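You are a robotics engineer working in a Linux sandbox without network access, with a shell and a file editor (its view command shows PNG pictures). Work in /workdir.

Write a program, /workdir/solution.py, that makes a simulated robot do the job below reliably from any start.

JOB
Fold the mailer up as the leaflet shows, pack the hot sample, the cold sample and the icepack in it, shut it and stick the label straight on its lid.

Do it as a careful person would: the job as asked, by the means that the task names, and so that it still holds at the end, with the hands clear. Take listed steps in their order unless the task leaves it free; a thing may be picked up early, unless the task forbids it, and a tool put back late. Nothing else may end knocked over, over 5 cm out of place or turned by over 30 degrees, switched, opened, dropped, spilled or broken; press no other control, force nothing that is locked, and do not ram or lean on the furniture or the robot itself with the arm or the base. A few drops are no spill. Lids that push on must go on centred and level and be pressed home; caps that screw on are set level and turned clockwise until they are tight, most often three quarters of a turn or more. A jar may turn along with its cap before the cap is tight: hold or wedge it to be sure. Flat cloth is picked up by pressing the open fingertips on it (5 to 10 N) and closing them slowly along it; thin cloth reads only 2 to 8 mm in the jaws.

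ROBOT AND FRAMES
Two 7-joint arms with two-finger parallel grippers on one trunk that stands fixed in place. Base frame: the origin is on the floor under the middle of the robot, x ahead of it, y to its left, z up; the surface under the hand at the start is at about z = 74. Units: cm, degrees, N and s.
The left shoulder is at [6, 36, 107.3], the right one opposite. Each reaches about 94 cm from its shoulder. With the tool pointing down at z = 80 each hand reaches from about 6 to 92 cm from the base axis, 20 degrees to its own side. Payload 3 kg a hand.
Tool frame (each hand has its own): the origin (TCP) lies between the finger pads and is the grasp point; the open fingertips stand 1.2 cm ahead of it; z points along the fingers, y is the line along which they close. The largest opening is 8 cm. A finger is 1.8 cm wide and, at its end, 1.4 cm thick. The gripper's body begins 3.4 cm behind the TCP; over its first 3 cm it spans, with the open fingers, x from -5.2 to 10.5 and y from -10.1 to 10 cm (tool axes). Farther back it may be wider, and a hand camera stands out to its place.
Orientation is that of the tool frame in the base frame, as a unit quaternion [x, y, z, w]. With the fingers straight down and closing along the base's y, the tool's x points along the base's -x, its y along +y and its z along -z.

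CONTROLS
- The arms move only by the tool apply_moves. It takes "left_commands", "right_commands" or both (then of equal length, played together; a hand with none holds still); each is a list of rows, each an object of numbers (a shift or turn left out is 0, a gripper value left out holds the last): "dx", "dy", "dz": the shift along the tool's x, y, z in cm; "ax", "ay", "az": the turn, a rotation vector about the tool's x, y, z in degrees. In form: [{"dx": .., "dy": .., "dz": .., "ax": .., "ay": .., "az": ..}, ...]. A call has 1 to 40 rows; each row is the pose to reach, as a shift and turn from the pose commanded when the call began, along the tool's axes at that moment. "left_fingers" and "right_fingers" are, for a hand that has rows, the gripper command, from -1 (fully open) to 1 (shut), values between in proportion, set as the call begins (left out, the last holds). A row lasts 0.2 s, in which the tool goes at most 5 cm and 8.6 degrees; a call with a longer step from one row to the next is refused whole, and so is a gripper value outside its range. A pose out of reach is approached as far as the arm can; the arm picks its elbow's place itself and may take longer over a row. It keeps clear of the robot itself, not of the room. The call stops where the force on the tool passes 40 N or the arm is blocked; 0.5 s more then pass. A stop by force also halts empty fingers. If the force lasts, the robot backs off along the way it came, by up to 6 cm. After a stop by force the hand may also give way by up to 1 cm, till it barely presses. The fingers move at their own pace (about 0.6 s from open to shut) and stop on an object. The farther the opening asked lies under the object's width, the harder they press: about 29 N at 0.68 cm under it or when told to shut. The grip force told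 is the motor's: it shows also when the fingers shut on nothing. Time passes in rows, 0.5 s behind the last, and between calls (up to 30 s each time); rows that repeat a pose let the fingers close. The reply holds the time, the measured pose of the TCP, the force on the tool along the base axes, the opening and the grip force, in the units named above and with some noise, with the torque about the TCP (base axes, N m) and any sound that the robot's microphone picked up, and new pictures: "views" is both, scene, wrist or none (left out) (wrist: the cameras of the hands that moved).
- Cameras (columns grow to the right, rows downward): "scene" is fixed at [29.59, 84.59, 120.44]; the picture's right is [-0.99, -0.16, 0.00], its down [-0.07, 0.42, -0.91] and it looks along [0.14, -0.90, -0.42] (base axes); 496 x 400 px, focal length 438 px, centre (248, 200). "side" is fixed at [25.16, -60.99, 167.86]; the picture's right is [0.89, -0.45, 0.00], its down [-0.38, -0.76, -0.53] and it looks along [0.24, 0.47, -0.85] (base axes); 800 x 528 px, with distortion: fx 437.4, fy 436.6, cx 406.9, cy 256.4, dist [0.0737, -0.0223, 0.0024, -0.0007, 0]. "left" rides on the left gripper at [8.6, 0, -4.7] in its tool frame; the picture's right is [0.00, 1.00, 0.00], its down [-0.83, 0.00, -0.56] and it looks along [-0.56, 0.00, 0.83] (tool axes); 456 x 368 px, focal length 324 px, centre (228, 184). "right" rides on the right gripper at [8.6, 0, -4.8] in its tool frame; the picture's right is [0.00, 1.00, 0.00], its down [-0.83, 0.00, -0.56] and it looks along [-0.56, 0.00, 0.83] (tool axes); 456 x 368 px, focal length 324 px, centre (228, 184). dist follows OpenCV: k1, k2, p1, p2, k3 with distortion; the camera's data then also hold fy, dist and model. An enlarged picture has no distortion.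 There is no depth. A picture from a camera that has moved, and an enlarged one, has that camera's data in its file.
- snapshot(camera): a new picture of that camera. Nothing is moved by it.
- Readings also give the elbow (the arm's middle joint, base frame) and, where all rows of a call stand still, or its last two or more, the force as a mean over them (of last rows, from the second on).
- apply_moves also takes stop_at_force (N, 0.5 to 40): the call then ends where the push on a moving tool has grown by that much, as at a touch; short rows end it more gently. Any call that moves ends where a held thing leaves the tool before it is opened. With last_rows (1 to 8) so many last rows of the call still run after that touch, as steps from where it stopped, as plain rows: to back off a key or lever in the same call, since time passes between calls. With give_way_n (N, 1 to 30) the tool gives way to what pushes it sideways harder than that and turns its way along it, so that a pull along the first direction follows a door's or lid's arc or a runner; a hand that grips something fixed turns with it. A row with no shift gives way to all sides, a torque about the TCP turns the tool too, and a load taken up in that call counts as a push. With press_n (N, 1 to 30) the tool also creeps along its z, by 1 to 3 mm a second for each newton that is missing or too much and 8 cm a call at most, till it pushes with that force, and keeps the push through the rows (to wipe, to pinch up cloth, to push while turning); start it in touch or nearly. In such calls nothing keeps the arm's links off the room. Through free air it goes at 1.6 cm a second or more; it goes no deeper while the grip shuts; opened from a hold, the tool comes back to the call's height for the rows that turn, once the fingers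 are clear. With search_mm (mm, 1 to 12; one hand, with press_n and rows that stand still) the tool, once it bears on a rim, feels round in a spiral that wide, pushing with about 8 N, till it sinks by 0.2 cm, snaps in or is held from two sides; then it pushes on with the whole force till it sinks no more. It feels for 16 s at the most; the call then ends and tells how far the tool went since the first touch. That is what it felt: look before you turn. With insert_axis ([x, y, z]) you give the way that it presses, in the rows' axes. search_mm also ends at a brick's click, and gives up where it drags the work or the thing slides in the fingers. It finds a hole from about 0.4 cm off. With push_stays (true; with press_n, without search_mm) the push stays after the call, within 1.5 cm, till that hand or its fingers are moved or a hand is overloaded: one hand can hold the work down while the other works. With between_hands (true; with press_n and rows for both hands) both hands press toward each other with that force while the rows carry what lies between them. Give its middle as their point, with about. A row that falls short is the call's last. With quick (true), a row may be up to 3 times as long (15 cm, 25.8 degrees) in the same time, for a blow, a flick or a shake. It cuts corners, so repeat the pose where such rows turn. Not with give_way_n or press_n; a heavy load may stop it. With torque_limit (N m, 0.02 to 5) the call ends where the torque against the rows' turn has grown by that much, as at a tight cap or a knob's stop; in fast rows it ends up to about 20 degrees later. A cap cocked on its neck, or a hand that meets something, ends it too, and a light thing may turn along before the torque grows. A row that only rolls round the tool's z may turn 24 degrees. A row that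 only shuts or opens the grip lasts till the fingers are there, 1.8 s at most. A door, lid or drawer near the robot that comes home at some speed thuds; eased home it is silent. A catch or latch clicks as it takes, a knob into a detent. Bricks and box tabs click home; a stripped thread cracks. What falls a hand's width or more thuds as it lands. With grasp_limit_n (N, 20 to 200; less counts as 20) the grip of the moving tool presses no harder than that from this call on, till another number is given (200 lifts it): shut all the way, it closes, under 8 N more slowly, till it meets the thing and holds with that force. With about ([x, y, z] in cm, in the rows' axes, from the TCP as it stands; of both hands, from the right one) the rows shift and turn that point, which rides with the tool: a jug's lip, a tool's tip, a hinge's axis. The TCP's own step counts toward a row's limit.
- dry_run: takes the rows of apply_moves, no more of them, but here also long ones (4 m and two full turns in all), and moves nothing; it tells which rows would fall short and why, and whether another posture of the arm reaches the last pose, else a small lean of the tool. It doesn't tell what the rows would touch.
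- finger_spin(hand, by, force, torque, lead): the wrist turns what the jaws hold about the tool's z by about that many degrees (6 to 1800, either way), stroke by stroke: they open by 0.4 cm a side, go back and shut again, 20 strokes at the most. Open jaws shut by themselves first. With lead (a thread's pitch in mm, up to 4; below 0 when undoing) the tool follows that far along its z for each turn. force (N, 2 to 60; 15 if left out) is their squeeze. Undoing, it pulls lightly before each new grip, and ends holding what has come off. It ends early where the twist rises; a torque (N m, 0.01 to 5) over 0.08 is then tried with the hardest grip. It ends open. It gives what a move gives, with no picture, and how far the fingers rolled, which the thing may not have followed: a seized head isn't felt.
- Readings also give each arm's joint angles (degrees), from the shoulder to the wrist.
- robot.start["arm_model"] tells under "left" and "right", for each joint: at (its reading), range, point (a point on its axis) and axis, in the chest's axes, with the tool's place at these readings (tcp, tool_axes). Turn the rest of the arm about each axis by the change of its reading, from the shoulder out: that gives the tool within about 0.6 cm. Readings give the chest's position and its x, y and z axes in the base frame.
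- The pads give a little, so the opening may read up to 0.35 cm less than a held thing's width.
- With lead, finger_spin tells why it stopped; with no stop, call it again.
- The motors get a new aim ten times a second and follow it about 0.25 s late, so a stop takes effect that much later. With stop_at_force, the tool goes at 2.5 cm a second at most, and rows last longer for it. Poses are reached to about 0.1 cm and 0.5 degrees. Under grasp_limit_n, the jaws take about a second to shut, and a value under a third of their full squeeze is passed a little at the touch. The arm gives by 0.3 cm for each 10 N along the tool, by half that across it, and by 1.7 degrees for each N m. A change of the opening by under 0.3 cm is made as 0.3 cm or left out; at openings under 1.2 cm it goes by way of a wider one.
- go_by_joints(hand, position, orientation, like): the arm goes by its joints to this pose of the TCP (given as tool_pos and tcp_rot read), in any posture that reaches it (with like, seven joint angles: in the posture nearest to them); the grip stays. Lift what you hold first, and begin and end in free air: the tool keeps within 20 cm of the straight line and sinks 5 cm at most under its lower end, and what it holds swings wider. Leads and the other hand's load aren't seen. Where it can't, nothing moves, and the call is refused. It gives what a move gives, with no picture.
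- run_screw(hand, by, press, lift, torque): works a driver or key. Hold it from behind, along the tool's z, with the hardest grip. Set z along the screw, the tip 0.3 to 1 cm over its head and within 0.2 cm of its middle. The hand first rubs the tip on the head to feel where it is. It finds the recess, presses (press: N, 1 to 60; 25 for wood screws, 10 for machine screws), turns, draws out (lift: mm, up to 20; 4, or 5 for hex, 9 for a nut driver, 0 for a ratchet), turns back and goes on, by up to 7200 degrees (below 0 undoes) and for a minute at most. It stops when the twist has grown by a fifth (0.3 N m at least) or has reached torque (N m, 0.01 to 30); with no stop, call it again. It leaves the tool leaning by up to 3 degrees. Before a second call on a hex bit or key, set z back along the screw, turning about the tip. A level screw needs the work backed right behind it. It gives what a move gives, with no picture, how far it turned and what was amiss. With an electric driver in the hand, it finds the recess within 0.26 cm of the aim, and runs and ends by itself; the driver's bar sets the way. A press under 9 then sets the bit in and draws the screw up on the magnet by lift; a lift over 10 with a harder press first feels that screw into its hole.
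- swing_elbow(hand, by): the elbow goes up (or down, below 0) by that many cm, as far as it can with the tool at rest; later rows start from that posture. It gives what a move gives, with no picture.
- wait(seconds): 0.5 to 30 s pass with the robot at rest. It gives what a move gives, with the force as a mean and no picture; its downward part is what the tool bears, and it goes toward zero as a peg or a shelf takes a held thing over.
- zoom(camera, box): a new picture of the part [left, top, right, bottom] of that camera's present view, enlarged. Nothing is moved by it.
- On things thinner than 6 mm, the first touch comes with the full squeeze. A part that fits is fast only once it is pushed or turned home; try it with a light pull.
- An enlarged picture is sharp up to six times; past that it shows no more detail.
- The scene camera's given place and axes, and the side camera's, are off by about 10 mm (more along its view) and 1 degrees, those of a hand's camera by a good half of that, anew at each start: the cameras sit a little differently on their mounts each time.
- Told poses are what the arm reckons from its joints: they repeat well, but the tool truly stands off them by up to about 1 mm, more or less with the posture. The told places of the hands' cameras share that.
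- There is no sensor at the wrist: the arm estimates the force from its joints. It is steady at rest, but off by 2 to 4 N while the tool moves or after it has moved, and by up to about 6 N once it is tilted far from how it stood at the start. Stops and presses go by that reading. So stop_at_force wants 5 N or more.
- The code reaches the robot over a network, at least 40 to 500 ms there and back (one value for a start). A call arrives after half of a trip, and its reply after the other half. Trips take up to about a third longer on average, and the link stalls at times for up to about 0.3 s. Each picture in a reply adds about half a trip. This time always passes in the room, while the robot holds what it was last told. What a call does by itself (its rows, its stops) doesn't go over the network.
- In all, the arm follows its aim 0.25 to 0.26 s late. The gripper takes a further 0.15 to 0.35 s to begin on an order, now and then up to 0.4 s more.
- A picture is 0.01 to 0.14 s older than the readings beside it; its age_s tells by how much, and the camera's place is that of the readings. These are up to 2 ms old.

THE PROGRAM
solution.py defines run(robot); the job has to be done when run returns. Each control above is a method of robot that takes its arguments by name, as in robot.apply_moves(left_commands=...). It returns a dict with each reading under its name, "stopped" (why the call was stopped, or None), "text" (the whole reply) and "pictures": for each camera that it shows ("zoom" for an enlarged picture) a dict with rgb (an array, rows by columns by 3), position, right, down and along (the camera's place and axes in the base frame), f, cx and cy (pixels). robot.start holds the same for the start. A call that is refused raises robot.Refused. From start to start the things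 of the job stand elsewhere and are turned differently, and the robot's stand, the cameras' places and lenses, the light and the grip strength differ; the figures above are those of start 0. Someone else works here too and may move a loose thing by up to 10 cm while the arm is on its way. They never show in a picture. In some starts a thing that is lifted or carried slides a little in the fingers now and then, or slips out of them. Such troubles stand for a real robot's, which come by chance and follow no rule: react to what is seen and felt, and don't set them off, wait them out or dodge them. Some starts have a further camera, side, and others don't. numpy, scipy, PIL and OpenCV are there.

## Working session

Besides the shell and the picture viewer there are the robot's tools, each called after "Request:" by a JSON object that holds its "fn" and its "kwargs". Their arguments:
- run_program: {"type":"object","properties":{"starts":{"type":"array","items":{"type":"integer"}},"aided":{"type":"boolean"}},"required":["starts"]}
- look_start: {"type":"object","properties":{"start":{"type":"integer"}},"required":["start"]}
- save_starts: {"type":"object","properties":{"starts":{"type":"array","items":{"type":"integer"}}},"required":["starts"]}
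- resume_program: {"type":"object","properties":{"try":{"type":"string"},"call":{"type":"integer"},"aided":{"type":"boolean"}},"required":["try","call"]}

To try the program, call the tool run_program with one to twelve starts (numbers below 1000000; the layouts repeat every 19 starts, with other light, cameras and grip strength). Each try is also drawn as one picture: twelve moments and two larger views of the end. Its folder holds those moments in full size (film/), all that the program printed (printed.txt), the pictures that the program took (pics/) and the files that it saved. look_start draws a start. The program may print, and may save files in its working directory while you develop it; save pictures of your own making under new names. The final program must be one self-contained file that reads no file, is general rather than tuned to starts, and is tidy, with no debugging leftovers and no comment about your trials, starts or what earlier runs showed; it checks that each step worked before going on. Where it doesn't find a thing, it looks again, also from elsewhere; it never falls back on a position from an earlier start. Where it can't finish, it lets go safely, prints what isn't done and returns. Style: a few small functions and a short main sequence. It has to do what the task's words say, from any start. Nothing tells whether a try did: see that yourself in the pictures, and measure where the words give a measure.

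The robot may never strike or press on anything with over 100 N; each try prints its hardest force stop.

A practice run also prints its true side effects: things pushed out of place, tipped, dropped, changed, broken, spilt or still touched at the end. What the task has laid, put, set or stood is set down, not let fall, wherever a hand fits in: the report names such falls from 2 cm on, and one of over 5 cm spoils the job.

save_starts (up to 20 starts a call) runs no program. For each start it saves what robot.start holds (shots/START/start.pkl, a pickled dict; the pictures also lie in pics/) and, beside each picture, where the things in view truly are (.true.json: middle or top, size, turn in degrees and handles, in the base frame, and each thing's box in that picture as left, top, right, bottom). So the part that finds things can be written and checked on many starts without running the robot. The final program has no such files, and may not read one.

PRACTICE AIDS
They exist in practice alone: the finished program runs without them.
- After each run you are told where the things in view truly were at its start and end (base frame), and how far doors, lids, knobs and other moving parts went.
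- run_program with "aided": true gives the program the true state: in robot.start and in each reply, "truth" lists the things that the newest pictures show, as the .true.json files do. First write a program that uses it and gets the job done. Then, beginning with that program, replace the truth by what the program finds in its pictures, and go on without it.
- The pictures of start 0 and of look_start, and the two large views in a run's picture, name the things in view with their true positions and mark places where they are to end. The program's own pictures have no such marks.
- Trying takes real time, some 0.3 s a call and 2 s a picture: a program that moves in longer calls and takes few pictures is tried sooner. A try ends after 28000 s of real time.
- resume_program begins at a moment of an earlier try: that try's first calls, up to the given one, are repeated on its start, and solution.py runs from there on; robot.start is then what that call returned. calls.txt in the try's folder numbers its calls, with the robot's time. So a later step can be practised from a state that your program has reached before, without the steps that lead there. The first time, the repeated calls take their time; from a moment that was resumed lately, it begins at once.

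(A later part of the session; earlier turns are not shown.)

```bash
cd /workdir; ls; ls dev; cat dev/mk.sh; cat dev/lib0.py dev/lib1.py
```

```text
__pycache__
dev
dump.py
pics
runs
shots
solution.py
start0
arms.py
e18.py
e19.py
e24.py
e25.py
e26.py
e27.py
e30.py
e31.py
e32.py
e33.py
e34.py
e35.py
e36.py
e37.py
e38.py
e39.py
e40.py
e41.py
e42.py
e43.py
e44.py
e45.py
e46.py
e47.py
e48.py
e49.py
e50.py
e51.py
e52.py
e53.py
e54.py
e55.py
emu.py
kin.py
layouts.py
lib0.py
lib1.py
mk.sh
mont.py
ortho.py
steps.py
t1.py
t2.py
#!/bin/bash
cd /workdir; cat dev/lib0.py dev/lib1.py "$@" > solution.py; python3 -m py_compile solution.py
import numpy as np
from scipy.spatial.transform import Rotation as Rot, Slerp
np.set_printoptions(precision=2,suppress=True,linewidth=200)
def unit(v):
    v=np.asarray(v,float); return v/np.linalg.norm(v)
def frame(z,x=None,y=None):
    z=unit(z)
    if x is not None:
        x=unit(np.asarray(x,float)-z*np.dot(x,z)); y=np.cross(z,x)
    else:
        y=unit(np.asarray(y,float)-z*np.dot(y,z)); x=np.cross(y,z)
    return np.column_stack([x,y,z])
class Bot:
    def __init__(s,robot):
        s.r=robot; s.last=robot.start
        s.cmd={h:s.meas(h) for h in('left','right')}
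    def meas(s,h):
        return np.array(s.last[h+'_tool_pos'],float),Rot.from_quat(s.last[h+'_tcp_rot']).as_matrix()
    def go(s,left=None,right=None,step=4.0,turn=8.0,minrows=1,**kw):
        """paths: list of (p,R) waypoints"""
        paths={h:p for h,p in(('left',left),('right',right)) if p is not None}
        n=max(len(p) for p in paths.values())
        for h in paths: paths[h]=[s.cmd[h]]+list(paths[h])+[paths[h][-1]]*(n-len(paths[h]))
        rows={h:[] for h in paths}
        for i in range(n):
            k=minrows
            for h,P in paths.items():
                k=max(k,int(np.ceil(np.linalg.norm(np.subtract(P[i+1][0],P[i][0]))/step)),int(np.ceil(np.degrees(Rot.from_matrix(P[i][1].T@P[i+1][1]).magnitude())/turn)))
            for h,P in paths.items():
                rv=Rot.from_matrix(P[i][1].T@P[i+1][1]).as_rotvec()
                for j in range(1,k+1):
                    t=j/k
                    rows[h].append((np.array(P[i][0])*(1-t)+np.array(P[i+1][0])*t,P[i][1]@Rot.from_rotvec(rv*t).as_matrix()))
        N=len(next(iter(rows.values())))
        views=kw.pop('views',None)
        for a in range(0,N,40):
            args=dict(kw)
            if views and a+40>=N: args['views']=views
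            for h in rows:
                p0,R0=s.cmd[h]; L=[]
                for p,R in rows[h][a:a+40]:
                    d=R0.T@(p-p0); w=np.degrees(Rot.from_matrix(R0.T@R).as_rotvec())
                    L.append(dict(zip(('dx','dy','dz','ax','ay','az'),map(float,[*d,*w]))))
                args[h+'_commands']=L
            s.last=s.r.apply_moves(**args)
            for h in rows: s.cmd[h]=rows[h][a:a+40][-1]
            if s.last['stopped']:
                print('STOPPED',s.last['stopped'])
                for h in s.cmd: s.cmd[h]=s.meas(h)
                break
        for h in rows:
            e=np.linalg.norm(s.meas(h)[0]-s.cmd[h][0])
            if e>1.6:
                print('off',h,round(e,2),s.meas(h)[0],s.cmd[h][0],s.last[h+'_joint angles'],[l for l in s.last['text'].split('\n') if len(l)>70])
                s.cmd[h]=s.meas(h)
        return s.last
Z=np.array([0,0,1.])
def rot(axis,deg): return Rot.from_rotvec(unit(axis)*np.radians(deg)).as_matrix()
class M:
    def __init__(s,c,ang,z=74.0):
        s.o=np.array([c[0],c[1],z]); s.R=rot(Z,ang); s.u=s.R[:,0]; s.v=s.R[:,1]; s.w=s.R[:,2]; s.ang=ang
    def p(s,u,v,z): return s.o+s.R@np.array([u,v,z],float)
    def loc(s,P): return s.R.T@(np.asarray(P)-s.o)
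def truthM(r):
    t=[t for t in r['truth'] if t['name']=='mailer'][0]
    return M(t['centre'],t['yaw']+90)
def at(P,R,off=(0,0,1.2)): return (np.asarray(P,float)-R@np.asarray(off,float),R)
SH={'mailer front wall':'F','mailer back wall':'B','mailer lid':'lid','mailer tuck flap':'tuck'}
def short(n):
    if n in SH: return SH[n]
    w=n.split()[1:]
    return w[0][0].upper()+{'front ear':'fe','back ear':'be','outer wall':'ow','wall top':'wt','inner wall':'iw','lid wing':'wing'}[' '.join(w[1:])]
def show(b,tag,cams=('side',),zoom=None):
    th={}
    for c in cams:
        r=b.r.snapshot(camera=c)
        for t in r.get('truth',[]): th[t['name']]=t
    m=th.get('mailer')
    print(f"[{tag}] t={r.get('time_s')}",(m['centre'],m['yaw'],m['tilt']) if m else None,' '.join(f"{short(n)}={t['now']:.0f}" for n,t in sorted(th.items()) if 'now' in t and abs(t['now'])>0.6),'| flat:',','.join(short(n) for n,t in sorted(th.items()) if 'now' in t and abs(t['now'])<=0.6))
    return th
def forces(b,tag=''):
    r=b.last
    print('  ',tag,'L',np.array(r['left_tool_pos']),r['left_wrist_force'],'R',np.array(r['right_tool_pos']),r['right_wrist_force'],r['left_opening'],r['right_opening'], [k for k in r if 'sound' in k or 'heard' in k], [l for l in r['text'].split('\n') if 'click' in l or 'sound' in l or 'heard' in l])
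def rep(b,m,h,off,tag):
    r=b.last; p,R=b.meas(h); o='left' if h=='right' else 'right'
    th={t['name']:t for t in r.get('truth',[])}
    print(tag,'tip',m.loc(p+R@off),'F',(m.R.T@np.array(r[h+'_wrist_force'])).round(1),'Fo',(m.R.T@np.array(r[o+'_wrist_force'])).round(1),r[h+'_opening'],(m.loc(th['mailer']['centre']).round(1),th['mailer']['yaw'],th['mailer']['tilt']) if 'mailer' in th else '',' '.join(f"{short(n)}={t['now']:.1f}" for n,t in sorted(th.items()) if 'now' in t and abs(t['now'])>1.2 and short(n) not in HIDE),[l for l in r['text'].split('\n') if 'click' in l or 'sound' in l or 'heard' in l] or '',np.round(r[h+'_joint angles']).astype(int).tolist() if JOINTS else '')
JOINTS=False
def rows_for(b,h,poses):
    p0,R0=b.cmd[h]; L=[]
    for p,R in poses:
        d=R0.T@(np.asarray(p)-p0); w=np.degrees(Rot.from_matrix(R0.T@R).as_rotvec())
        L.append(dict(zip(('dx','dy','dz','ax','ay','az'),map(float,[*d,*w]))))
    return L
def ori(h,yaw,lean,leandir):
    """yaw: camera azimuth turned outward from 'toward the robot'; lean of the body toward azimuth leandir (deg, mirrored for the right)"""
    s=1 if h=='left' else -1
    R=rot(Z,-s*yaw)@frame(-Z,x=[-1,0,0])
    d=np.array([np.cos(np.radians(leandir)),s*np.sin(np.radians(leandir)),0])
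    return rot(np.cross(Z,d),lean)@R
def now(b,cams=('side','scene')):
    for c in cams:
        r=b.r.snapshot(camera=c)
        if any(t['name']=='mailer' for t in r['truth']): return truthM(r)
class Fail(Exception): pass
def ok(b):
    if b.last['stopped'] or 'out of reach' in b.last['text']: print([l for l in b.last['text'].split('\n') if len(l)>70 and 'chest' not in l]); raise Fail()
import pickle,glob,copy
def run(robot):
    b=Bot(robot); b.S={}; log=[]
    if robot.start['time_s']>0:
        best=None
        for f in sorted(glob.glob('/workdir/runs/*/state.pkl')):
            for t,me,cmd,S in pickle.load(open(f,'rb')):
                if t<=robot.start['time_s']+0.01 and robot.start['time_s']-t<5 and all(np.linalg.norm(me[h]-b.meas(h)[0])<0.12 for h in me): best=(f,cmd,S)
        if best: b.cmd=dict(best[1]); b.S=best[2]
        print('resumed',best and best[0])
    go=b.go
    def logged(**k):
        r=go(**k); note(); return r
    def note(): log.append((b.last['time_s'],{h:b.meas(h)[0] for h in b.cmd},dict(b.cmd),copy.deepcopy(b.S)))
    b.go=logged; b.note=note
    try: main(b)
    except Fail: print('ABORT')
    finally: pickle.dump(log,open('state.pkl','wb'))
def ang(b,name,cams=('side','scene','left','right')):
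    for c in cams:
        for t in b.r.snapshot(camera=c)['truth']:
            if t['name']=='mailer '+name: return t['now']
def sc(a): a=np.radians(a); return np.sin(a),np.cos(a)
HAND={1:'left',-1:'right'}
def tool(m,s,yaw=0,out=0,back=0):
    """yaw: camera turned outward; out: body leans outward; back: body leans toward the robot"""
    return rot(m.v,-back)@rot(m.u,-s*out)@rot(m.w,-s*yaw)@frame(-m.w,x=-m.u)
def mv(b,s,path,fingers=None,**kw):
    if fingers is not None: kw[HAND[s]+'_fingers']=fingers
    b.go(**{HAND[s]:path},**kw)
    return b.last
def grip(cm): return 1-cm/4
HIDE=set()
```

```bash
cd /workdir; cat dev/steps.py; echo ------; cat dev/e53.py; echo -----; cat dev/e55.py; ls runs | tail -10
```

```text
def P(b,m,s,t,off=(0,0,1.2)): rep(b,m,HAND[s],off,t); ok(b)
def back_ear(b,m,s,B=68):
    sb,cb=sc(B)
    def pose(th,r=4.1,gap=0.0,up=0):
        sn,cs=sc(th); fw=np.array([-sb,0,cb]); ax=np.array([cb,0,sb])
        q=np.array([5.9,s*9.98,0.14])+r*(sn*fw+cs*np.array([0,s,0]))+2.8*ax
        R=tool(m,s,max(90-th,0))@rot([0,1,0],-np.interp(th,[25,80],[30,0]))
        return at(m.p(q[0]+gap,q[1],2.6+up),R,(0,1.4*s,1.2))
    p,R=pose(0,gap=1.3); away=-R[:,2]
    mv(b,s,[(p+away*6+m.v*s*3+4*Z,R),(p+away*5,R)],grip(3)); ok(b)
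    mv(b,s,[(p,R)],step=1.5); ok(b)
    mv(b,s,[pose(t) for t in np.arange(7.5,136,7.5)],views='wrist'); P(b,m,s,'back ear')
    mv(b,s,[pose(t) for t in (120,105,90,80)]+[pose(80,up=6)]); ok(b)
def front_ear(b,m,s):
    R=tool(m,s)
    def pose(th,gap=0,up=0):
        sn,cs=sc(th); rho=0.875*abs(cs)+1.7*abs(sn)+0.14+gap
        return at(m.p(-5.9+3.7*sn-rho*cs,s*(9.98+3.7*cs+rho*sn),2.6+up),R)
    mv(b,s,[pose(0,1.2,6),pose(0,1.2)],1); ok(b)
    mv(b,s,[pose(t) for t in np.arange(10,151,10)],views='wrist'); P(b,m,s,'front ear')
    mv(b,s,[pose(t) for t in (120,100,80,60)]+[pose(60,up=7)],views='wrist'); P(b,m,s,'off')
PIV=10.3
def e2(a): a=np.radians(a); return np.array([np.cos(a),np.sin(a)])
def rolled(m,s,pose,deg):
    """pose carried along when the box is tipped by deg about its far bottom edge"""
    Q=rot(m.u,s*deg); c=m.p(0,-s*PIV,0)
    return (c+Q@(pose[0]-c),Q@pose[1])
def raise_side(b,m,s,U=0.0,RO=12):
    hp,hR=b.cmd[HAND[-s]]; free=(b.meas(HAND[-s])[0]+0.15*Z,hR)
    def tilted(pose,deg):
        Q=rot(m.v,-deg); c=m.p(-5.9,0,0.14); return (c+Q@(pose[0]-c),Q@pose[1])
    def C(a,z,ro=0,lean=40):
        return rolled(m,s,at(m.p(U,s*(10.3+a),z),tool(m,s,0,lean+ro),(0,-1.4*s,1.2)),ro)
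    def under(t,ro,gap=0):
        g=np.interp(t,[0,12,40,90],[0,12,22,30])
        T=6.32*e2(t)+7.0*e2(t+g)+[0,0.14]
        q=T-np.interp(t,[25,60],[2.0,2.7])*e2(max(68-ro,t+g))+[0.14+gap,0]
        return C(*q,ro)
    both=lambda A,H,**k:b.go(**{HAND[s]:A,HAND[-s]:H},**k)
    p,R=under(0,RO,2.5)
    mv(b,s,[(p+10*Z,R)],1); ok(b)
    out=tilted(free,10)
    mv(b,-s,[free,rolled(m,s,out,RO)],turn=4); ok(b)
    mv(b,s,[(p,R)],views='wrist'); P(b,m,s,'beside')
    mv(b,s,[under(0,RO,0.6)]+[under(t,RO) for t in (0,3,6,9,12,16,20,25)],step=0.7,views='wrist'); P(b,m,s,'25')
    ts=np.linspace(25,50,6)[1:]; ros=np.linspace(RO,0,6)[1:]
    both([under(t,r) for t,r in zip(ts,ros)]+[under(50,0)]*2,[rolled(m,s,out,r) for r in ros]+[(out[0]-0.2*Z,out[1]),(out[0]-0.35*Z,out[1])],views='wrist'); P(b,m,s,'50')
    both([under(t,0) for t in (55,60,65,70)],[(q-0.35*Z,Q) for q,Q in (tilted(free,d) for d in (8,5,2,0))],views='wrist'); P(b,m,s,'70')
    mv(b,s,[under(t,0) for t in (75,80,85,90)],views='wrist'); P(b,m,s,'90')
    mv(b,s,[C(-3.0,9.7)],step=0.5,views='wrist'); P(b,m,s,'over')
    show(b,'up',('side','scene'))
def roll_in(b,m,s,U=0.0):
    def O(a,z,w,lean): return at(m.p(U,s*(10.3+a),z),tool(m,s,0,lean),(0,s*w/2,1.2))
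    w=4.6
    mv(b,s,[b.cmd[HAND[s]]]*3,grip(w),views='wrist'); P(b,m,s,'opened')
    for a,z,l in ((1.3,6.3,40),(1.3,5.2,40),(0.2,4.5,40),(0.2,5.0,20),(0.2,4.8,0),(0.2,3.8,0),(0.2,2.8,0)):
        mv(b,s,[O(a,z,w,l)],step=0.4,turn=4,views='wrist'); P(b,m,s,f'O {a} {z} {l}')
    show(b,'down',('side','scene'))
    for w in (3.7,2.9,2.1,1.3):
        mv(b,s,[O(0.2,2.6,w,0)]*3,grip(w),views='wrist'); P(b,m,s,f'w {w}')
    mv(b,s,[O(0.14,2.6,0.97,0)]*5,1,views='wrist'); P(b,m,s,'shut')
    mv(b,s,[O(0.14,2.6,0.97,0)]*4,grip(4),views='wrist'); P(b,m,s,'open')
    mv(b,s,[O(0.14,12,0.97,0)],views='wrist'); show(b,'rolled',('side','scene',HAND[s]))
NOM=[25,-15,0,150,0,40,25]
OUT=[94,-46,-75,152,-54,58,63]
def mirror(q): return [-q[0],q[1],-q[2],q[3],-q[4],q[5],-q[6]]
def reset(b,s,pose,like=None):
    h=HAND[s]
    b.last=b.r.go_by_joints(hand=h,position=list(map(float,pose[0])),orientation=list(map(float,Rot.from_matrix(pose[1]).as_quat())),like=like or NOM); b.cmd[h]=pose; b.note()
def park(b,m,s):
    p,R=b.cmd[HAND[s]]; q=m.loc(p)
    mv(b,s,[(m.p(q[0],q[1],max(q[2],11)),R),(m.p(0,s*27,20),R)]); ok(b)
    reset(b,s,(m.p(0,s*27,20),tool(m,s)))
def take_over(b,m,s,V=8.6,z=3.35):
    R=tool(m,s,90,0); p=m.p(-5.9,s*V,z)
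    mv(b,s,[(p-8*R[:,2],R)],grip(2.5)); ok(b)
    mv(b,s,[(p+1.5*Z,R)],step=2); mv(b,s,[(p,R)],step=0.3); ok(b)
    mv(b,s,[(p,R)]*4,1,views='wrist'); P(b,m,s,'pinch')
    p,R=b.cmd[HAND[-s]]
    mv(b,-s,[(p,R)]*3,grip(2.5)); mv(b,-s,[(p-6*R[:,2],R)]); park(b,m,-s)
def carry(b,m,s,xy):
    p,R=b.cmd[HAND[s]]; p=b.meas(HAND[s])[0]; d=np.array([xy[0]-m.o[0],xy[1]-m.o[1],0])
    mv(b,s,[(p+0.6*Z,R),(p+d+0.6*Z,R),(p+d,R)],step=1.5); mv(b,s,[(p+d-0.35*Z,R)],step=0.2); ok(b)
    return now(b)
def tilted(m,pose,deg):
    Q=rot(m.v,-deg); c=m.p(-5.9,0,0.14); return (c+Q@(pose[0]-c),Q@pose[1])
def tipped(m,phi,slide=0):
    k=M(m.o,m.ang); Q=rot(m.v,phi); c=m.p(5.9,0,0.14)
    k.o=c+Q@(m.o-c)+slide*m.u; k.R=Q@m.R; k.u,k.v,k.w=k.R.T
    return k
def holding(k,s,tf=90,press=0,V=6.6,D=5.0):
    p,R=tilted(k,(k.p(-5.9,s*V,D),tool(k,s,90,30)),90-tf); return (p-press*Z,R)
def post(k,s,to,tw,ti,r,U,back,w,gap=0):
    """inner finger against the outside of the inner wall, r from its hinge"""
    t=to+tw+ti; n=e2(t-90)
    q=np.array([0,0.14])+6.32*e2(to)+0.69*e2(to+tw)+r*e2(t)+(0.14+gap)*n
    q=q+[0.7*np.sign(n[0])*min(1,abs(n[0])*4),0.875*sc(back)[0]*np.sign(n[1])*min(1,abs(n[1])*4)]
    return at(k.p(U,s*(10.3+q[0]),q[1]),tool(k,s,0,0,back),(0,-s*(w/2+0.7),1.2))

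def take(b,k,s,tf=90):
    p,R=holding(k,s,tf)
    mv(b,s,[(p-8*R[:,2],R)],grip(2.5)); ok(b)
    mv(b,s,[(p-1.5*R[:,2],R)],step=2); mv(b,s,[(p,R)],step=0.3); ok(b)
    mv(b,s,[(p,R)]*4,1,views='wrist'); P(b,k,s,'pinch')
    p,R=b.cmd[HAND[-s]]
    mv(b,-s,[(p,R)]*3,grip(2.5)); mv(b,-s,[(p-6*R[:,2],R)])
def roll(b,m,s,SL,W=4.6,PH=87):
    k=tipped(m,PH,SL); H0=holding(k,-s,84,0.25); H=holding(k,-s,85,0.45); k.o=k.o+0.15*k.w
    mv(b,-s,[H0],step=0.15,turn=2,views='wrist'); P(b,k,-s,'tf')
    p,R=post(k,s,0,0,0,3,-3.8,92,W,2.0)
    mv(b,s,[(p+12*Z+3*m.v*s,R),(p+8*Z,R),(p,R)],grip(W)); ok(b)
    mv(b,s,[post(k,s,t,min(t,8),min(t,8),3,-3.8,92,W) for t in np.arange(0,56,5)],step=1,views='wrist'); P(b,k,s,f'o 55')
    mv(b,-s,[H],turn=2); ok(b)
    mv(b,s,[post(k,s,t,8,8,3,-3.8,np.interp(t,[55,90],[92,70]),W) for t in np.arange(60,91,5)],step=1,views='wrist'); P(b,k,s,'o 90')
    mv(b,s,[post(k,s,90,8+70*f,8+4*f,3+1.4*f,-3.8+3.3*f,70-60*f,W) for f in np.linspace(0,1,8)[1:]],step=0.7,turn=4,views='wrist'); P(b,k,s,'flat')
    O=lambda a,z,w,back=0:at(k.p(-0.5,s*(10.3+a),z),tool(k,s,0,0,back),(0,s*w/2,1.2))
    def go(path,f,tag,n=3):
        for i in range(2):
            b.go(**{HAND[s]:path,HAND[-s]:[H],HAND[s]+'_fingers':f},minrows=n,views='wrist' if tag else None)
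            if not b.last['stopped']: break
        if tag: P(b,k,s,tag)
    for w,z in ((6.1,6.9),(6.1,6.0),(5.8,4.9),(5.3,3.9),(4.6,3.0),(3.7,2.4),(2.8,2.3),(2.0,2.3)):
        go([O(0.25,z,w)],grip(w),f'w {w}' if w in(5.3,2.0) else '')
    go([O(0.14,2.4,1.3)],1,'shut',5)
    for i in range(3):
        go([O(0.14,2.5,1.0,8),O(0.14,2.5,1.0,-3),O(0.14,2.5,1.0,0)],1,'twist')
        if b.last[HAND[s]+'_opening']<0.96: break
    go([O(0.14,2.5,0.97)],grip(1.0),'light',6); print(b.last['text'])
    go([O(0.14,2.5,0.97)],grip(3),'')
    go([O(0.14,10,0.97)],grip(3),'out')
    show(b,'rolled',('side','scene'))
def tip(b,m,s,SL,PH=87):
    K=lambda ph,d=0:tipped(m,ph,np.interp(ph,[10,70],[0,SL+2])+d)
    mv(b,s,[holding(K(ph),s,91,0.12) for ph in np.linspace(5,PH,17)],step=2,views='wrist'); P(b,K(PH),s,'tipped')
    mv(b,s,[holding(K(PH),s,92,0.2),holding(K(PH,-2),s,92,0.2)],step=0.5,views='wrist'); P(b,K(PH,-2),s,'dragged')
------
HIDE={'Rfe','Rbe'}; JOINTS=True
def main(b):
    m=now(b)
    park(b,m,-1); m=carry(b,m,1,(48,-6)); take(b,m,-1); park(b,m,1)
    mv(b,-1,[holding(m,-1,90,0.35)],step=0.2); m=now(b)
    reset(b,1,(m.p(0,27,20),tool(m,1)),OUT)
    back_ear(b,m,1,B=65); front_ear(b,m,1); park(b,m,1)
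    s=1; SL=-19
    K=lambda ph:tipped(m,ph,np.interp(ph,[10,60],[0,SL]))
    mv(b,-s,[holding(K(ph),-s,np.interp(ph,[40,84],[88,84]),-0.03) for ph in np.arange(4,85,5)],step=2,views='wrist'); P(b,K(84),-s,'tipped')
    roll(b,m,1,SL)
-----
HIDE={'Lfe','Lbe'}; JOINTS=True
def main(b):
    m=M(*b.S['m']); k=tipped(m,87,-19)
    take(b,k,1,86)
    p,R=b.cmd['right']; mv(b,-1,[(p+8*Z,R),(m.p(-8,-25,22),tool(m,-1))]); ok(b)
    reset(b,-1,(m.p(-8,-25,22),tool(m,-1)))
    roll(b,m,-1,-19)
061_start16
062_start16
063_start16
064_start16
065_start16
066_start16
067_start16
068_start16
069_start16
070_start16
```

View /workdir/start0/pics/000_side.png

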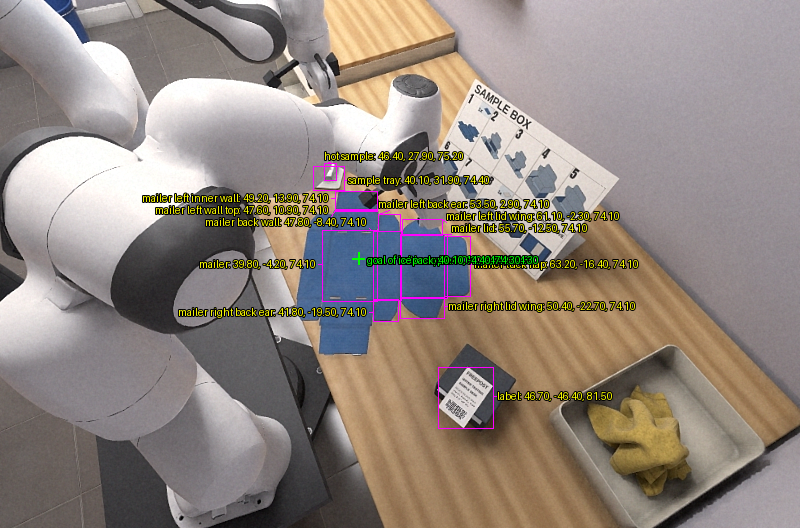

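```bash
cd /workdir; ls runs/069_start16 runs/069_start16/pics | head -80; cat runs/069_start16/printed.txt | cut -c1-260 | tail -40; python3 dev/layouts.py
```

```text
runs/069_start16:
calls.txt
film
film.png
pics
printed.txt
solution.py
state.pkl

runs/069_start16/pics:
122_left.json
122_left.png
122_right.json
122_right.png
123_left.json
123_left.png
123_right.json
123_right.png
124_left.json
124_left.png
124_right.json
124_right.png
125_left.json
125_left.png
125_right.json
125_right.png
126_left.json
126_left.png
126_right.json
126_right.png
128_left.json
128_left.png
128_right.json
128_right.png
129_side.json
129_side.png
130_scene.json
130_scene.png
resumed /workdir/runs/068_start16/state.pkl
light 0.4 tip [-0.49  9.99  2.49] F [0.1 0.6 1. ] Fo [-13.1   1.6  -3.2] 0.92 (array([ 0. , -0.1, -0.1]), -87.0, 88) B=87.7 F=86.5 Liw=108.4 Low=90.3 Lwt=71.7  
19.8
light 0.7 tip [-0.48  9.99  2.5 ] F [ 0.6  0.3 -0. ] Fo [-12.7   1.7  -2.8] 0.92 (array([ 0. , -0.1, -0.1]), -87.0, 88) B=87.8 F=86.5 Liw=108.0 Low=90.2 Lwt=72.1  
9.8
light 1.0 tip [-0.49 10.01  2.49] F [-0.2 -0.   0.1] Fo [-12.4   2.   -0.8] 1.02 (array([ 0. , -0.1, -0.1]), -87.0, 88) B=88.2 F=86.2 Liw=101.6 Low=89.7 Lwt=78.1  
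1.6
open tip [-0.49 10.01  2.48] F [ 0.1 -0.4  0.2] Fo [-12.5   1.9  -0.8] 3.02 (array([ 0. , -0.1, -0.1]), -87.0, 88) B=88.2 F=86.2 Liw=100.7 Low=89.6 Lwt=78.5  
0.1
out tip [-0.5  10.    9.96] F [ 0.5  1.  -2. ] Fo [-12.2   1.9  -0.5] 3.02 (array([ 0. , -0.1, -0.1]), -87.0, 88) B=88.2 F=86.1 Liw=100.5 Low=89.6 Lwt=78.7  
0.2
[rolled] t=None ([34.6, -6.7, 80.0], -87.0, 88) F=86 Lfe=90 Liw=100 Low=90 Lwt=79 Rbe=73 Rfe=71 | flat: Lwing,lid,Riw,Row
0: box [39.8, -4.2] psi -27 minx 23.0 tray ymin 19 at x 46 xmin 26 feeder ymax -37 x 42..58
1: box [55.2, 0.8] psi -54 minx 33.2 tray ymin 16 at x 49 xmin 39 feeder ymax -32 x 52..67
2: box [41.0, -11.1] psi -10 minx 26.7 tray ymin 20 at x 50 xmin 27 feeder ymax -38 x 43..58
3: box [50.0, 1.9] psi -34 minx 32.6 tray ymin 26 at x 58 xmin 34 feeder ymax -26 x 54..69
4: box [41.0, 8.3] psi 29 minx 24.0 tray ymin 29 at x 60 xmin 37 feeder ymax -26 x 43..56
5: box [48.7, -4.1] psi -17 minx 33.2 tray ymin 21 at x 49 xmin 41 feeder ymax -37 x 53..70
6: box [49.0, -3.7] psi 10 minx 34.7 tray ymin 29 at x 38 xmin 36 feeder ymax -33 x 60..73
7: box [51.4, -0.5] psi 67 minx 27.9 tray ymin 28 at x 51 xmin 35 feeder ymax -26 x 53..68
8: box [41.1, 2.6] psi -26 minx 24.4 tray ymin 28 at x 62 xmin 39 feeder ymax -29 x 50..63
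9: box [40.4, 1.6] psi -19 minx 24.6 tray ymin 26 at x 52 xmin 43 feeder ymax -30 x 46..58 leaflet [80.8, -0.2, 87.3] [42.0, 19.3, 26.5] -89.0
10: box [45.0, 6.6] psi -36 minx 27.0 tray ymin 29 at x 48 xmin 33 feeder ymax -28 x 51..65
11: box [52.8, -8.0] psi -3 minx 39.9 tray ymin 30 at x 73 xmin 49 feeder ymax -30 x 56..71
12: box [52.4, -16.1] psi 7 minx 38.7 tray ymin 12 at x 64 xmin 42 feeder ymax -43 x 54..70
13: box [52.7, -5.1] psi 21 minx 36.7 tray ymin 16 at x 56 xmin 41 feeder ymax -35 x 59..73
14: box [40.0, -7.4] psi -14 minx 25.0 tray ymin 13 at x 53 xmin 35 feeder ymax -37 x 49..64
15: box [43.7, 0.5] psi -21 minx 27.7 tray ymin 30 at x 54 xmin 37 feeder ymax -25 x 50..65 leaflet [87.0, 4.5, 87.3] [42.0, 19.3, 26.5] -86.0
16: box [38.5, -7.3] psi 2 minx 25.9 tray ymin 24 at x 50 xmin 44 feeder ymax -35 x 41..57 leaflet [80.9, -15.8, 87.3] [42.0, 19.3, 26.5] -105.0
17: box [47.1, -7.4] psi 14 minx 32.1 tray ymin 17 at x 56 xmin 40 feeder ymax -32 x 50..63
18: box [53.5, -0.5] psi 38 minx 35.0 feeder ymax -30 x 59..74
```

View /workdir/runs/069_start16/film.png

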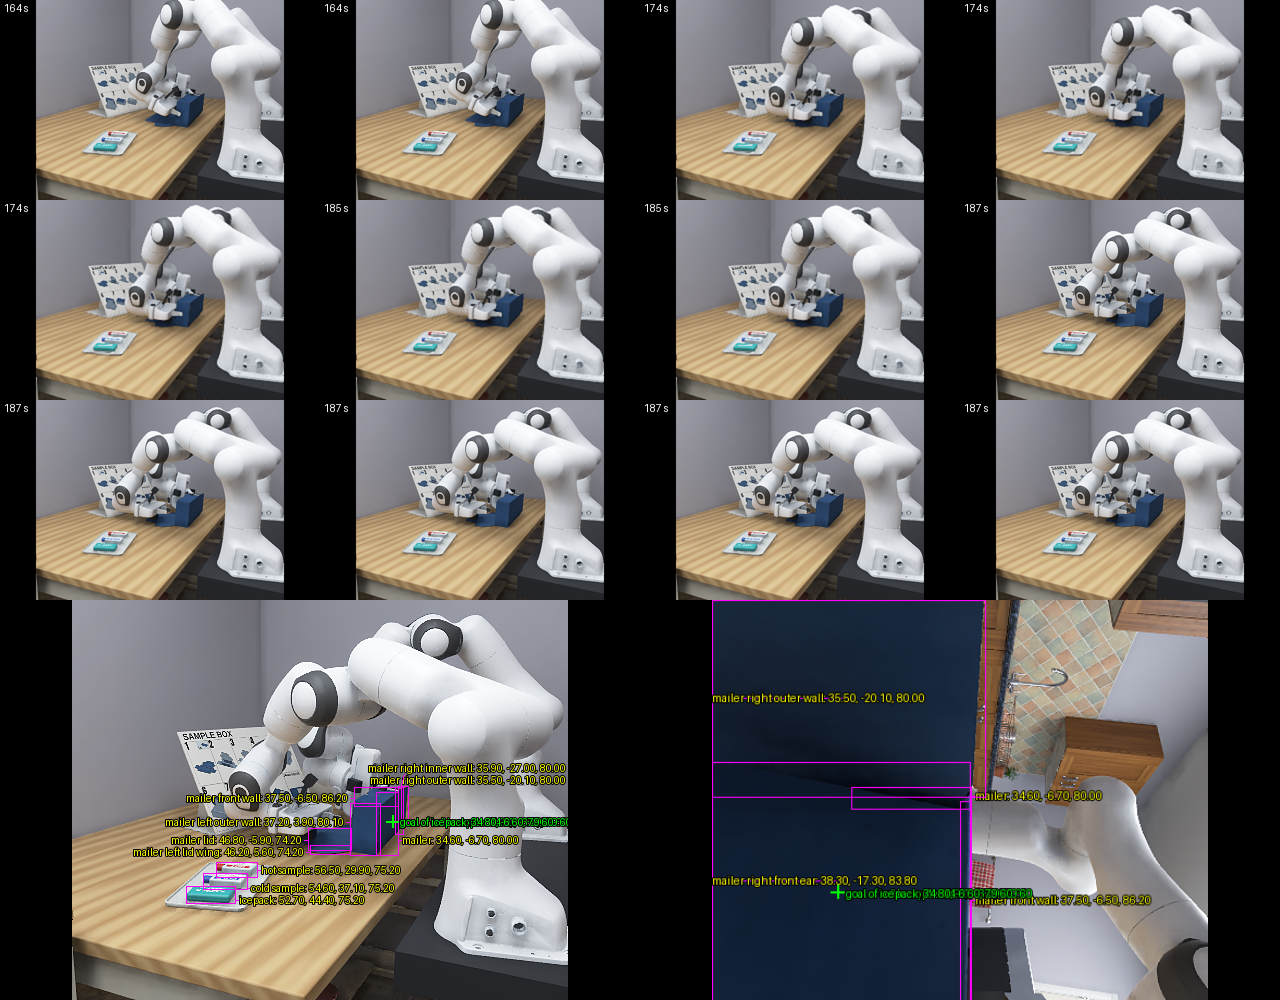

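```bash
cd /workdir; cat dev/e34.py; echo ----; cat dev/e35.py; echo; cat runs/069_start16/calls.txt | cut -c1-100 | awk 'NR%1==0' | head -100
```

```text
def main(b):
    robot=b.r; m=truthM(robot.start); XE=23.0; h='left'
    b.go(left=[(np.array([35,30,100.]),b.cmd['left'][1])])
    Rd=frame(-Z,x=-m.u); push=m.o[0]-(XE+9.2)
    b.go(right=[at(m.p(31,0,8),Rd),at(m.p(31,0,0.8),Rd)],right_fingers=-1); ok(b)
    b.go(right=[at(m.p(31,0,0.12),Rd)]*2,step=0.2); ok(b)
    b.go(right=[at(m.p(29.3+0.87-push,0,0.12),Rd)],step=1); ok(b)
    b.go(right=[at(m.p(31-push,0,5),Rd)])
    m=now(b); print('now',m.o,m.ang)
    V=7
    R0=frame(-Z,x=m.v); sy=np.sign(R0[:,1]@-m.u); DL=1.6
    def T(l): return rot(m.v,-l)@R0
    def pad(u,z,l): return at(m.p(u,V,z),T(l),(0,4*sy,1.2-DL))
    P=lambda t:(rep(b,m,h,(0,0,0),t),ok(b))
    RH=tool(m,-1,90,23)
    hold=lambda z:at(m.p(26.5,-7,z),RH,(0.875,0,1.2))
    b.go(right=[hold(5),hold(0.9)],right_fingers=1); ok(b)
    b.go(right=[hold(-0.2)]*2,step=0.2); ok(b); rep(b,m,'right',(0.875,0,1.2),'hold')
    b.go(left=[(m.p(-8,V,12),R0),pad(-13.3,3,17)]); ok(b)
    b.go(left=[pad(-12.7,0,17)],step=1); ok(b)
    b.go(left=[pad(-12.1,0,17),pad(-11.9,0.6,22),pad(-11.7,1.6,31),pad(-11.4,3.4,44)],step=0.3,turn=3,views='wrist'); P('lift')
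    p,R=b.cmd[h]
    b.go(left=[(p,R)]*5,left_fingers=1,views='wrist'); P('closed')
    if b.last['left_opening']<0.1: raise Fail()
    D=3.65
    def swing(be,tf,tilt):
        s0,c0=sc(tilt); s1,c1=sc(be+tilt); s2,c2=sc(be+tilt+tf)
        return (m.p(12.2-6.3*c0-11.8*c1-D*c2,V,0.14+6.3*s0+11.8*s1+D*s2),T(90-be-tilt-tf))
    def sw(be): return swing(be,np.interp(be,[0,30,60,100,140],[36,30,20,8,0]),np.interp(be,[0,15,100,130],[0,3,3,0]))
    for rng in ((10,60),(60,110),(110,125),(125,135),(135,140),(140,145),(145,150)):
        b.go(left=[sw(t) for t in np.linspace(rng[0],rng[1],max(4,(rng[1]-rng[0])//5+1))[1:]],views='wrist'); P(f'B {rng[1]}')
    show(b,'')
    b.go(left=[sw(t) for t in np.arange(145,79,-5)]); P('back')
    b.go(right=[hold(3),at(m.p(26.5,-27,10),RH)]); show(b,'free')
    def down(a): 
        s1,c1=sc(a); tf=np.interp(a,[0,30,80],[90,50,14]); s2,c2=sc(a+tf)
        return (m.p(5.9-11.8*c1-D*c2,V,0.14+0.1+11.8*s1+D*s2),T(90-a-tf))
    b.go(left=[down(t) for t in np.arange(80,-1,-5)],views='wrist'); P('down')
    show(b,'end',('side','scene','left'))
----
def main(b):
    m=M((32.1,-7.6),2.0); h='left'; V=7; D=3.65
    def T(l): return tool(m,1,90,0,l)
    P=lambda t:(rep(b,m,h,(0,0,0),t),ok(b))
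    RH=tool(m,-1,90,23)
    hold=lambda z:at(m.p(26.5,-7,z),RH,(0.875,0,1.2))
    def swing(be,tf,tilt,du=0):
        s0,c0=sc(tilt); s1,c1=sc(be+tilt); s2,c2=sc(be+tilt+tf)
        return (m.p(12.2-6.3*c0-11.8*c1-D*c2+du,V,0.14+6.3*s0+11.8*s1+D*s2),T(90-be-tilt-tf))
    def sw(be): return swing(be,np.interp(be,[0,30,60,100,140],[36,30,20,8,0]),np.interp(be,[0,15,100,130],[0,3,3,0]),np.interp(be,[120,150],[0,-2.5]))
    b.go(right=[hold(2),at(m.p(26.5,-27,12),RH)],views='wrist'); P('holder off')
    for rng in ((110,125),(125,135),(135,140),(140,144),(144,148),(148,152)):
        b.go(left=[sw(t) for t in np.linspace(rng[0],rng[1],max(4,(rng[1]-rng[0])//5+1))[1:]],views='wrist'); P(f'B {rng[1]}')
        if b.last['left_wrist_force'][2]>16: break
    show(b,'')
    b.go(left=[sw(t) for t in np.arange(rng[1]-5,79,-5)]); P('back')
    def down(a): 
        s1,c1=sc(a); tf=np.interp(a,[0,30,80],[90,50,14]); s2,c2=sc(a+tf)
        return (m.p(5.9-11.8*c1-D*c2,V,0.14+0.1+11.8*s1+D*s2),T(90-a-tf))
    b.go(left=[down(t) for t in np.arange(80,-1,-5)],views='wrist'); P('down')
    show(b,'end',('side','scene','left'))

1 1.6 s apply_moves
2 4.3 s apply_moves
3 5.9 s apply_moves
4 8.2 s apply_moves
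5 9.3 s apply_moves
6 9.4 s snapshot
7 13.0 s apply_moves
8 15.1 s apply_moves
9 18.8 s apply_moves
10 20.3 s apply_moves
11 25.2 s apply_moves
12 27.6 s apply_moves
13 30.4 s apply_moves
14 33.1 s apply_moves
15 35.3 s apply_moves
16 36.6 s apply_moves
17 38.1 s apply_moves
18 39.5 s apply_moves
19 40.8 s apply_moves
20 41.1 s snapshot
21 44.4 s apply_moves
22 48.5 s apply_moves
23 51.7 s apply_moves
24 51.9 s snapshot
25 54.2 s apply_moves
26 55.7 s apply_moves
27 58.1 s apply_moves
28 61.6 s apply_moves
29 63.5 s apply_moves
30 64.8 s apply_moves
31 67.0 s apply_moves
32 68.7 s apply_moves
33 71.2 s apply_moves
34 72.5 s apply_moves
35 73.7 s apply_moves
36 75.7 s apply_moves
37 77.6 s apply_moves
38 77.8 s snapshot
39 79.2 s apply_moves
40 81.1 s go_by_joints
41 84.2 s apply_moves
42 85.3 s apply_moves
43 85.5 s snapshot
44 88.7 s apply_moves
45 90.1 s apply_moves
46 91.8 s apply_moves
47 93.7 s apply_moves
48 96.3 s apply_moves
49 97.3 s apply_moves
50 99.4 s apply_moves
51 102.4 s go_by_joints
52 103.5 s apply_moves
53 103.6 s snapshot
54 106.7 s go_by_joints
55 110.2 s apply_moves
56 111.7 s apply_moves
57 117.1 s apply_moves
58 119.3 s apply_moves
59 121.2 s apply_moves
60 124.9 s apply_moves
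61 127.0 s apply_moves
62 128.9 s apply_moves
63 132.0 s go_by_joints
64 136.1 s apply_moves
65 138.1 s apply_moves
66 139.7 s apply_moves
67 142.4 s apply_moves
68 144.9 s apply_moves
69 146.9 s apply_moves
70 147.9 s apply_moves
71 150.8 s apply_moves
72 154.6 s apply_moves
73 155.9 s apply_moves
74 157.3 s apply_moves
75 158.6 s apply_moves
76 160.0 s apply_moves
77 161.3 s apply_moves
78 162.7 s apply_moves
79 164.1 s apply_moves
80 166.1 s apply_moves
81 167.5 s apply_moves
82 169.0 s apply_moves
83 170.4 s apply_moves
84 172.4 s apply_moves
85 174.3 s apply_moves
86 176.3 s apply_moves
87 178.4 s apply_moves
88 180.4 s apply_moves
89 182.5 s apply_moves
90 184.7 s apply_moves
91 186.7 s apply_moves
92 187.0 s snapshot
93 187.3 s snapshot
```

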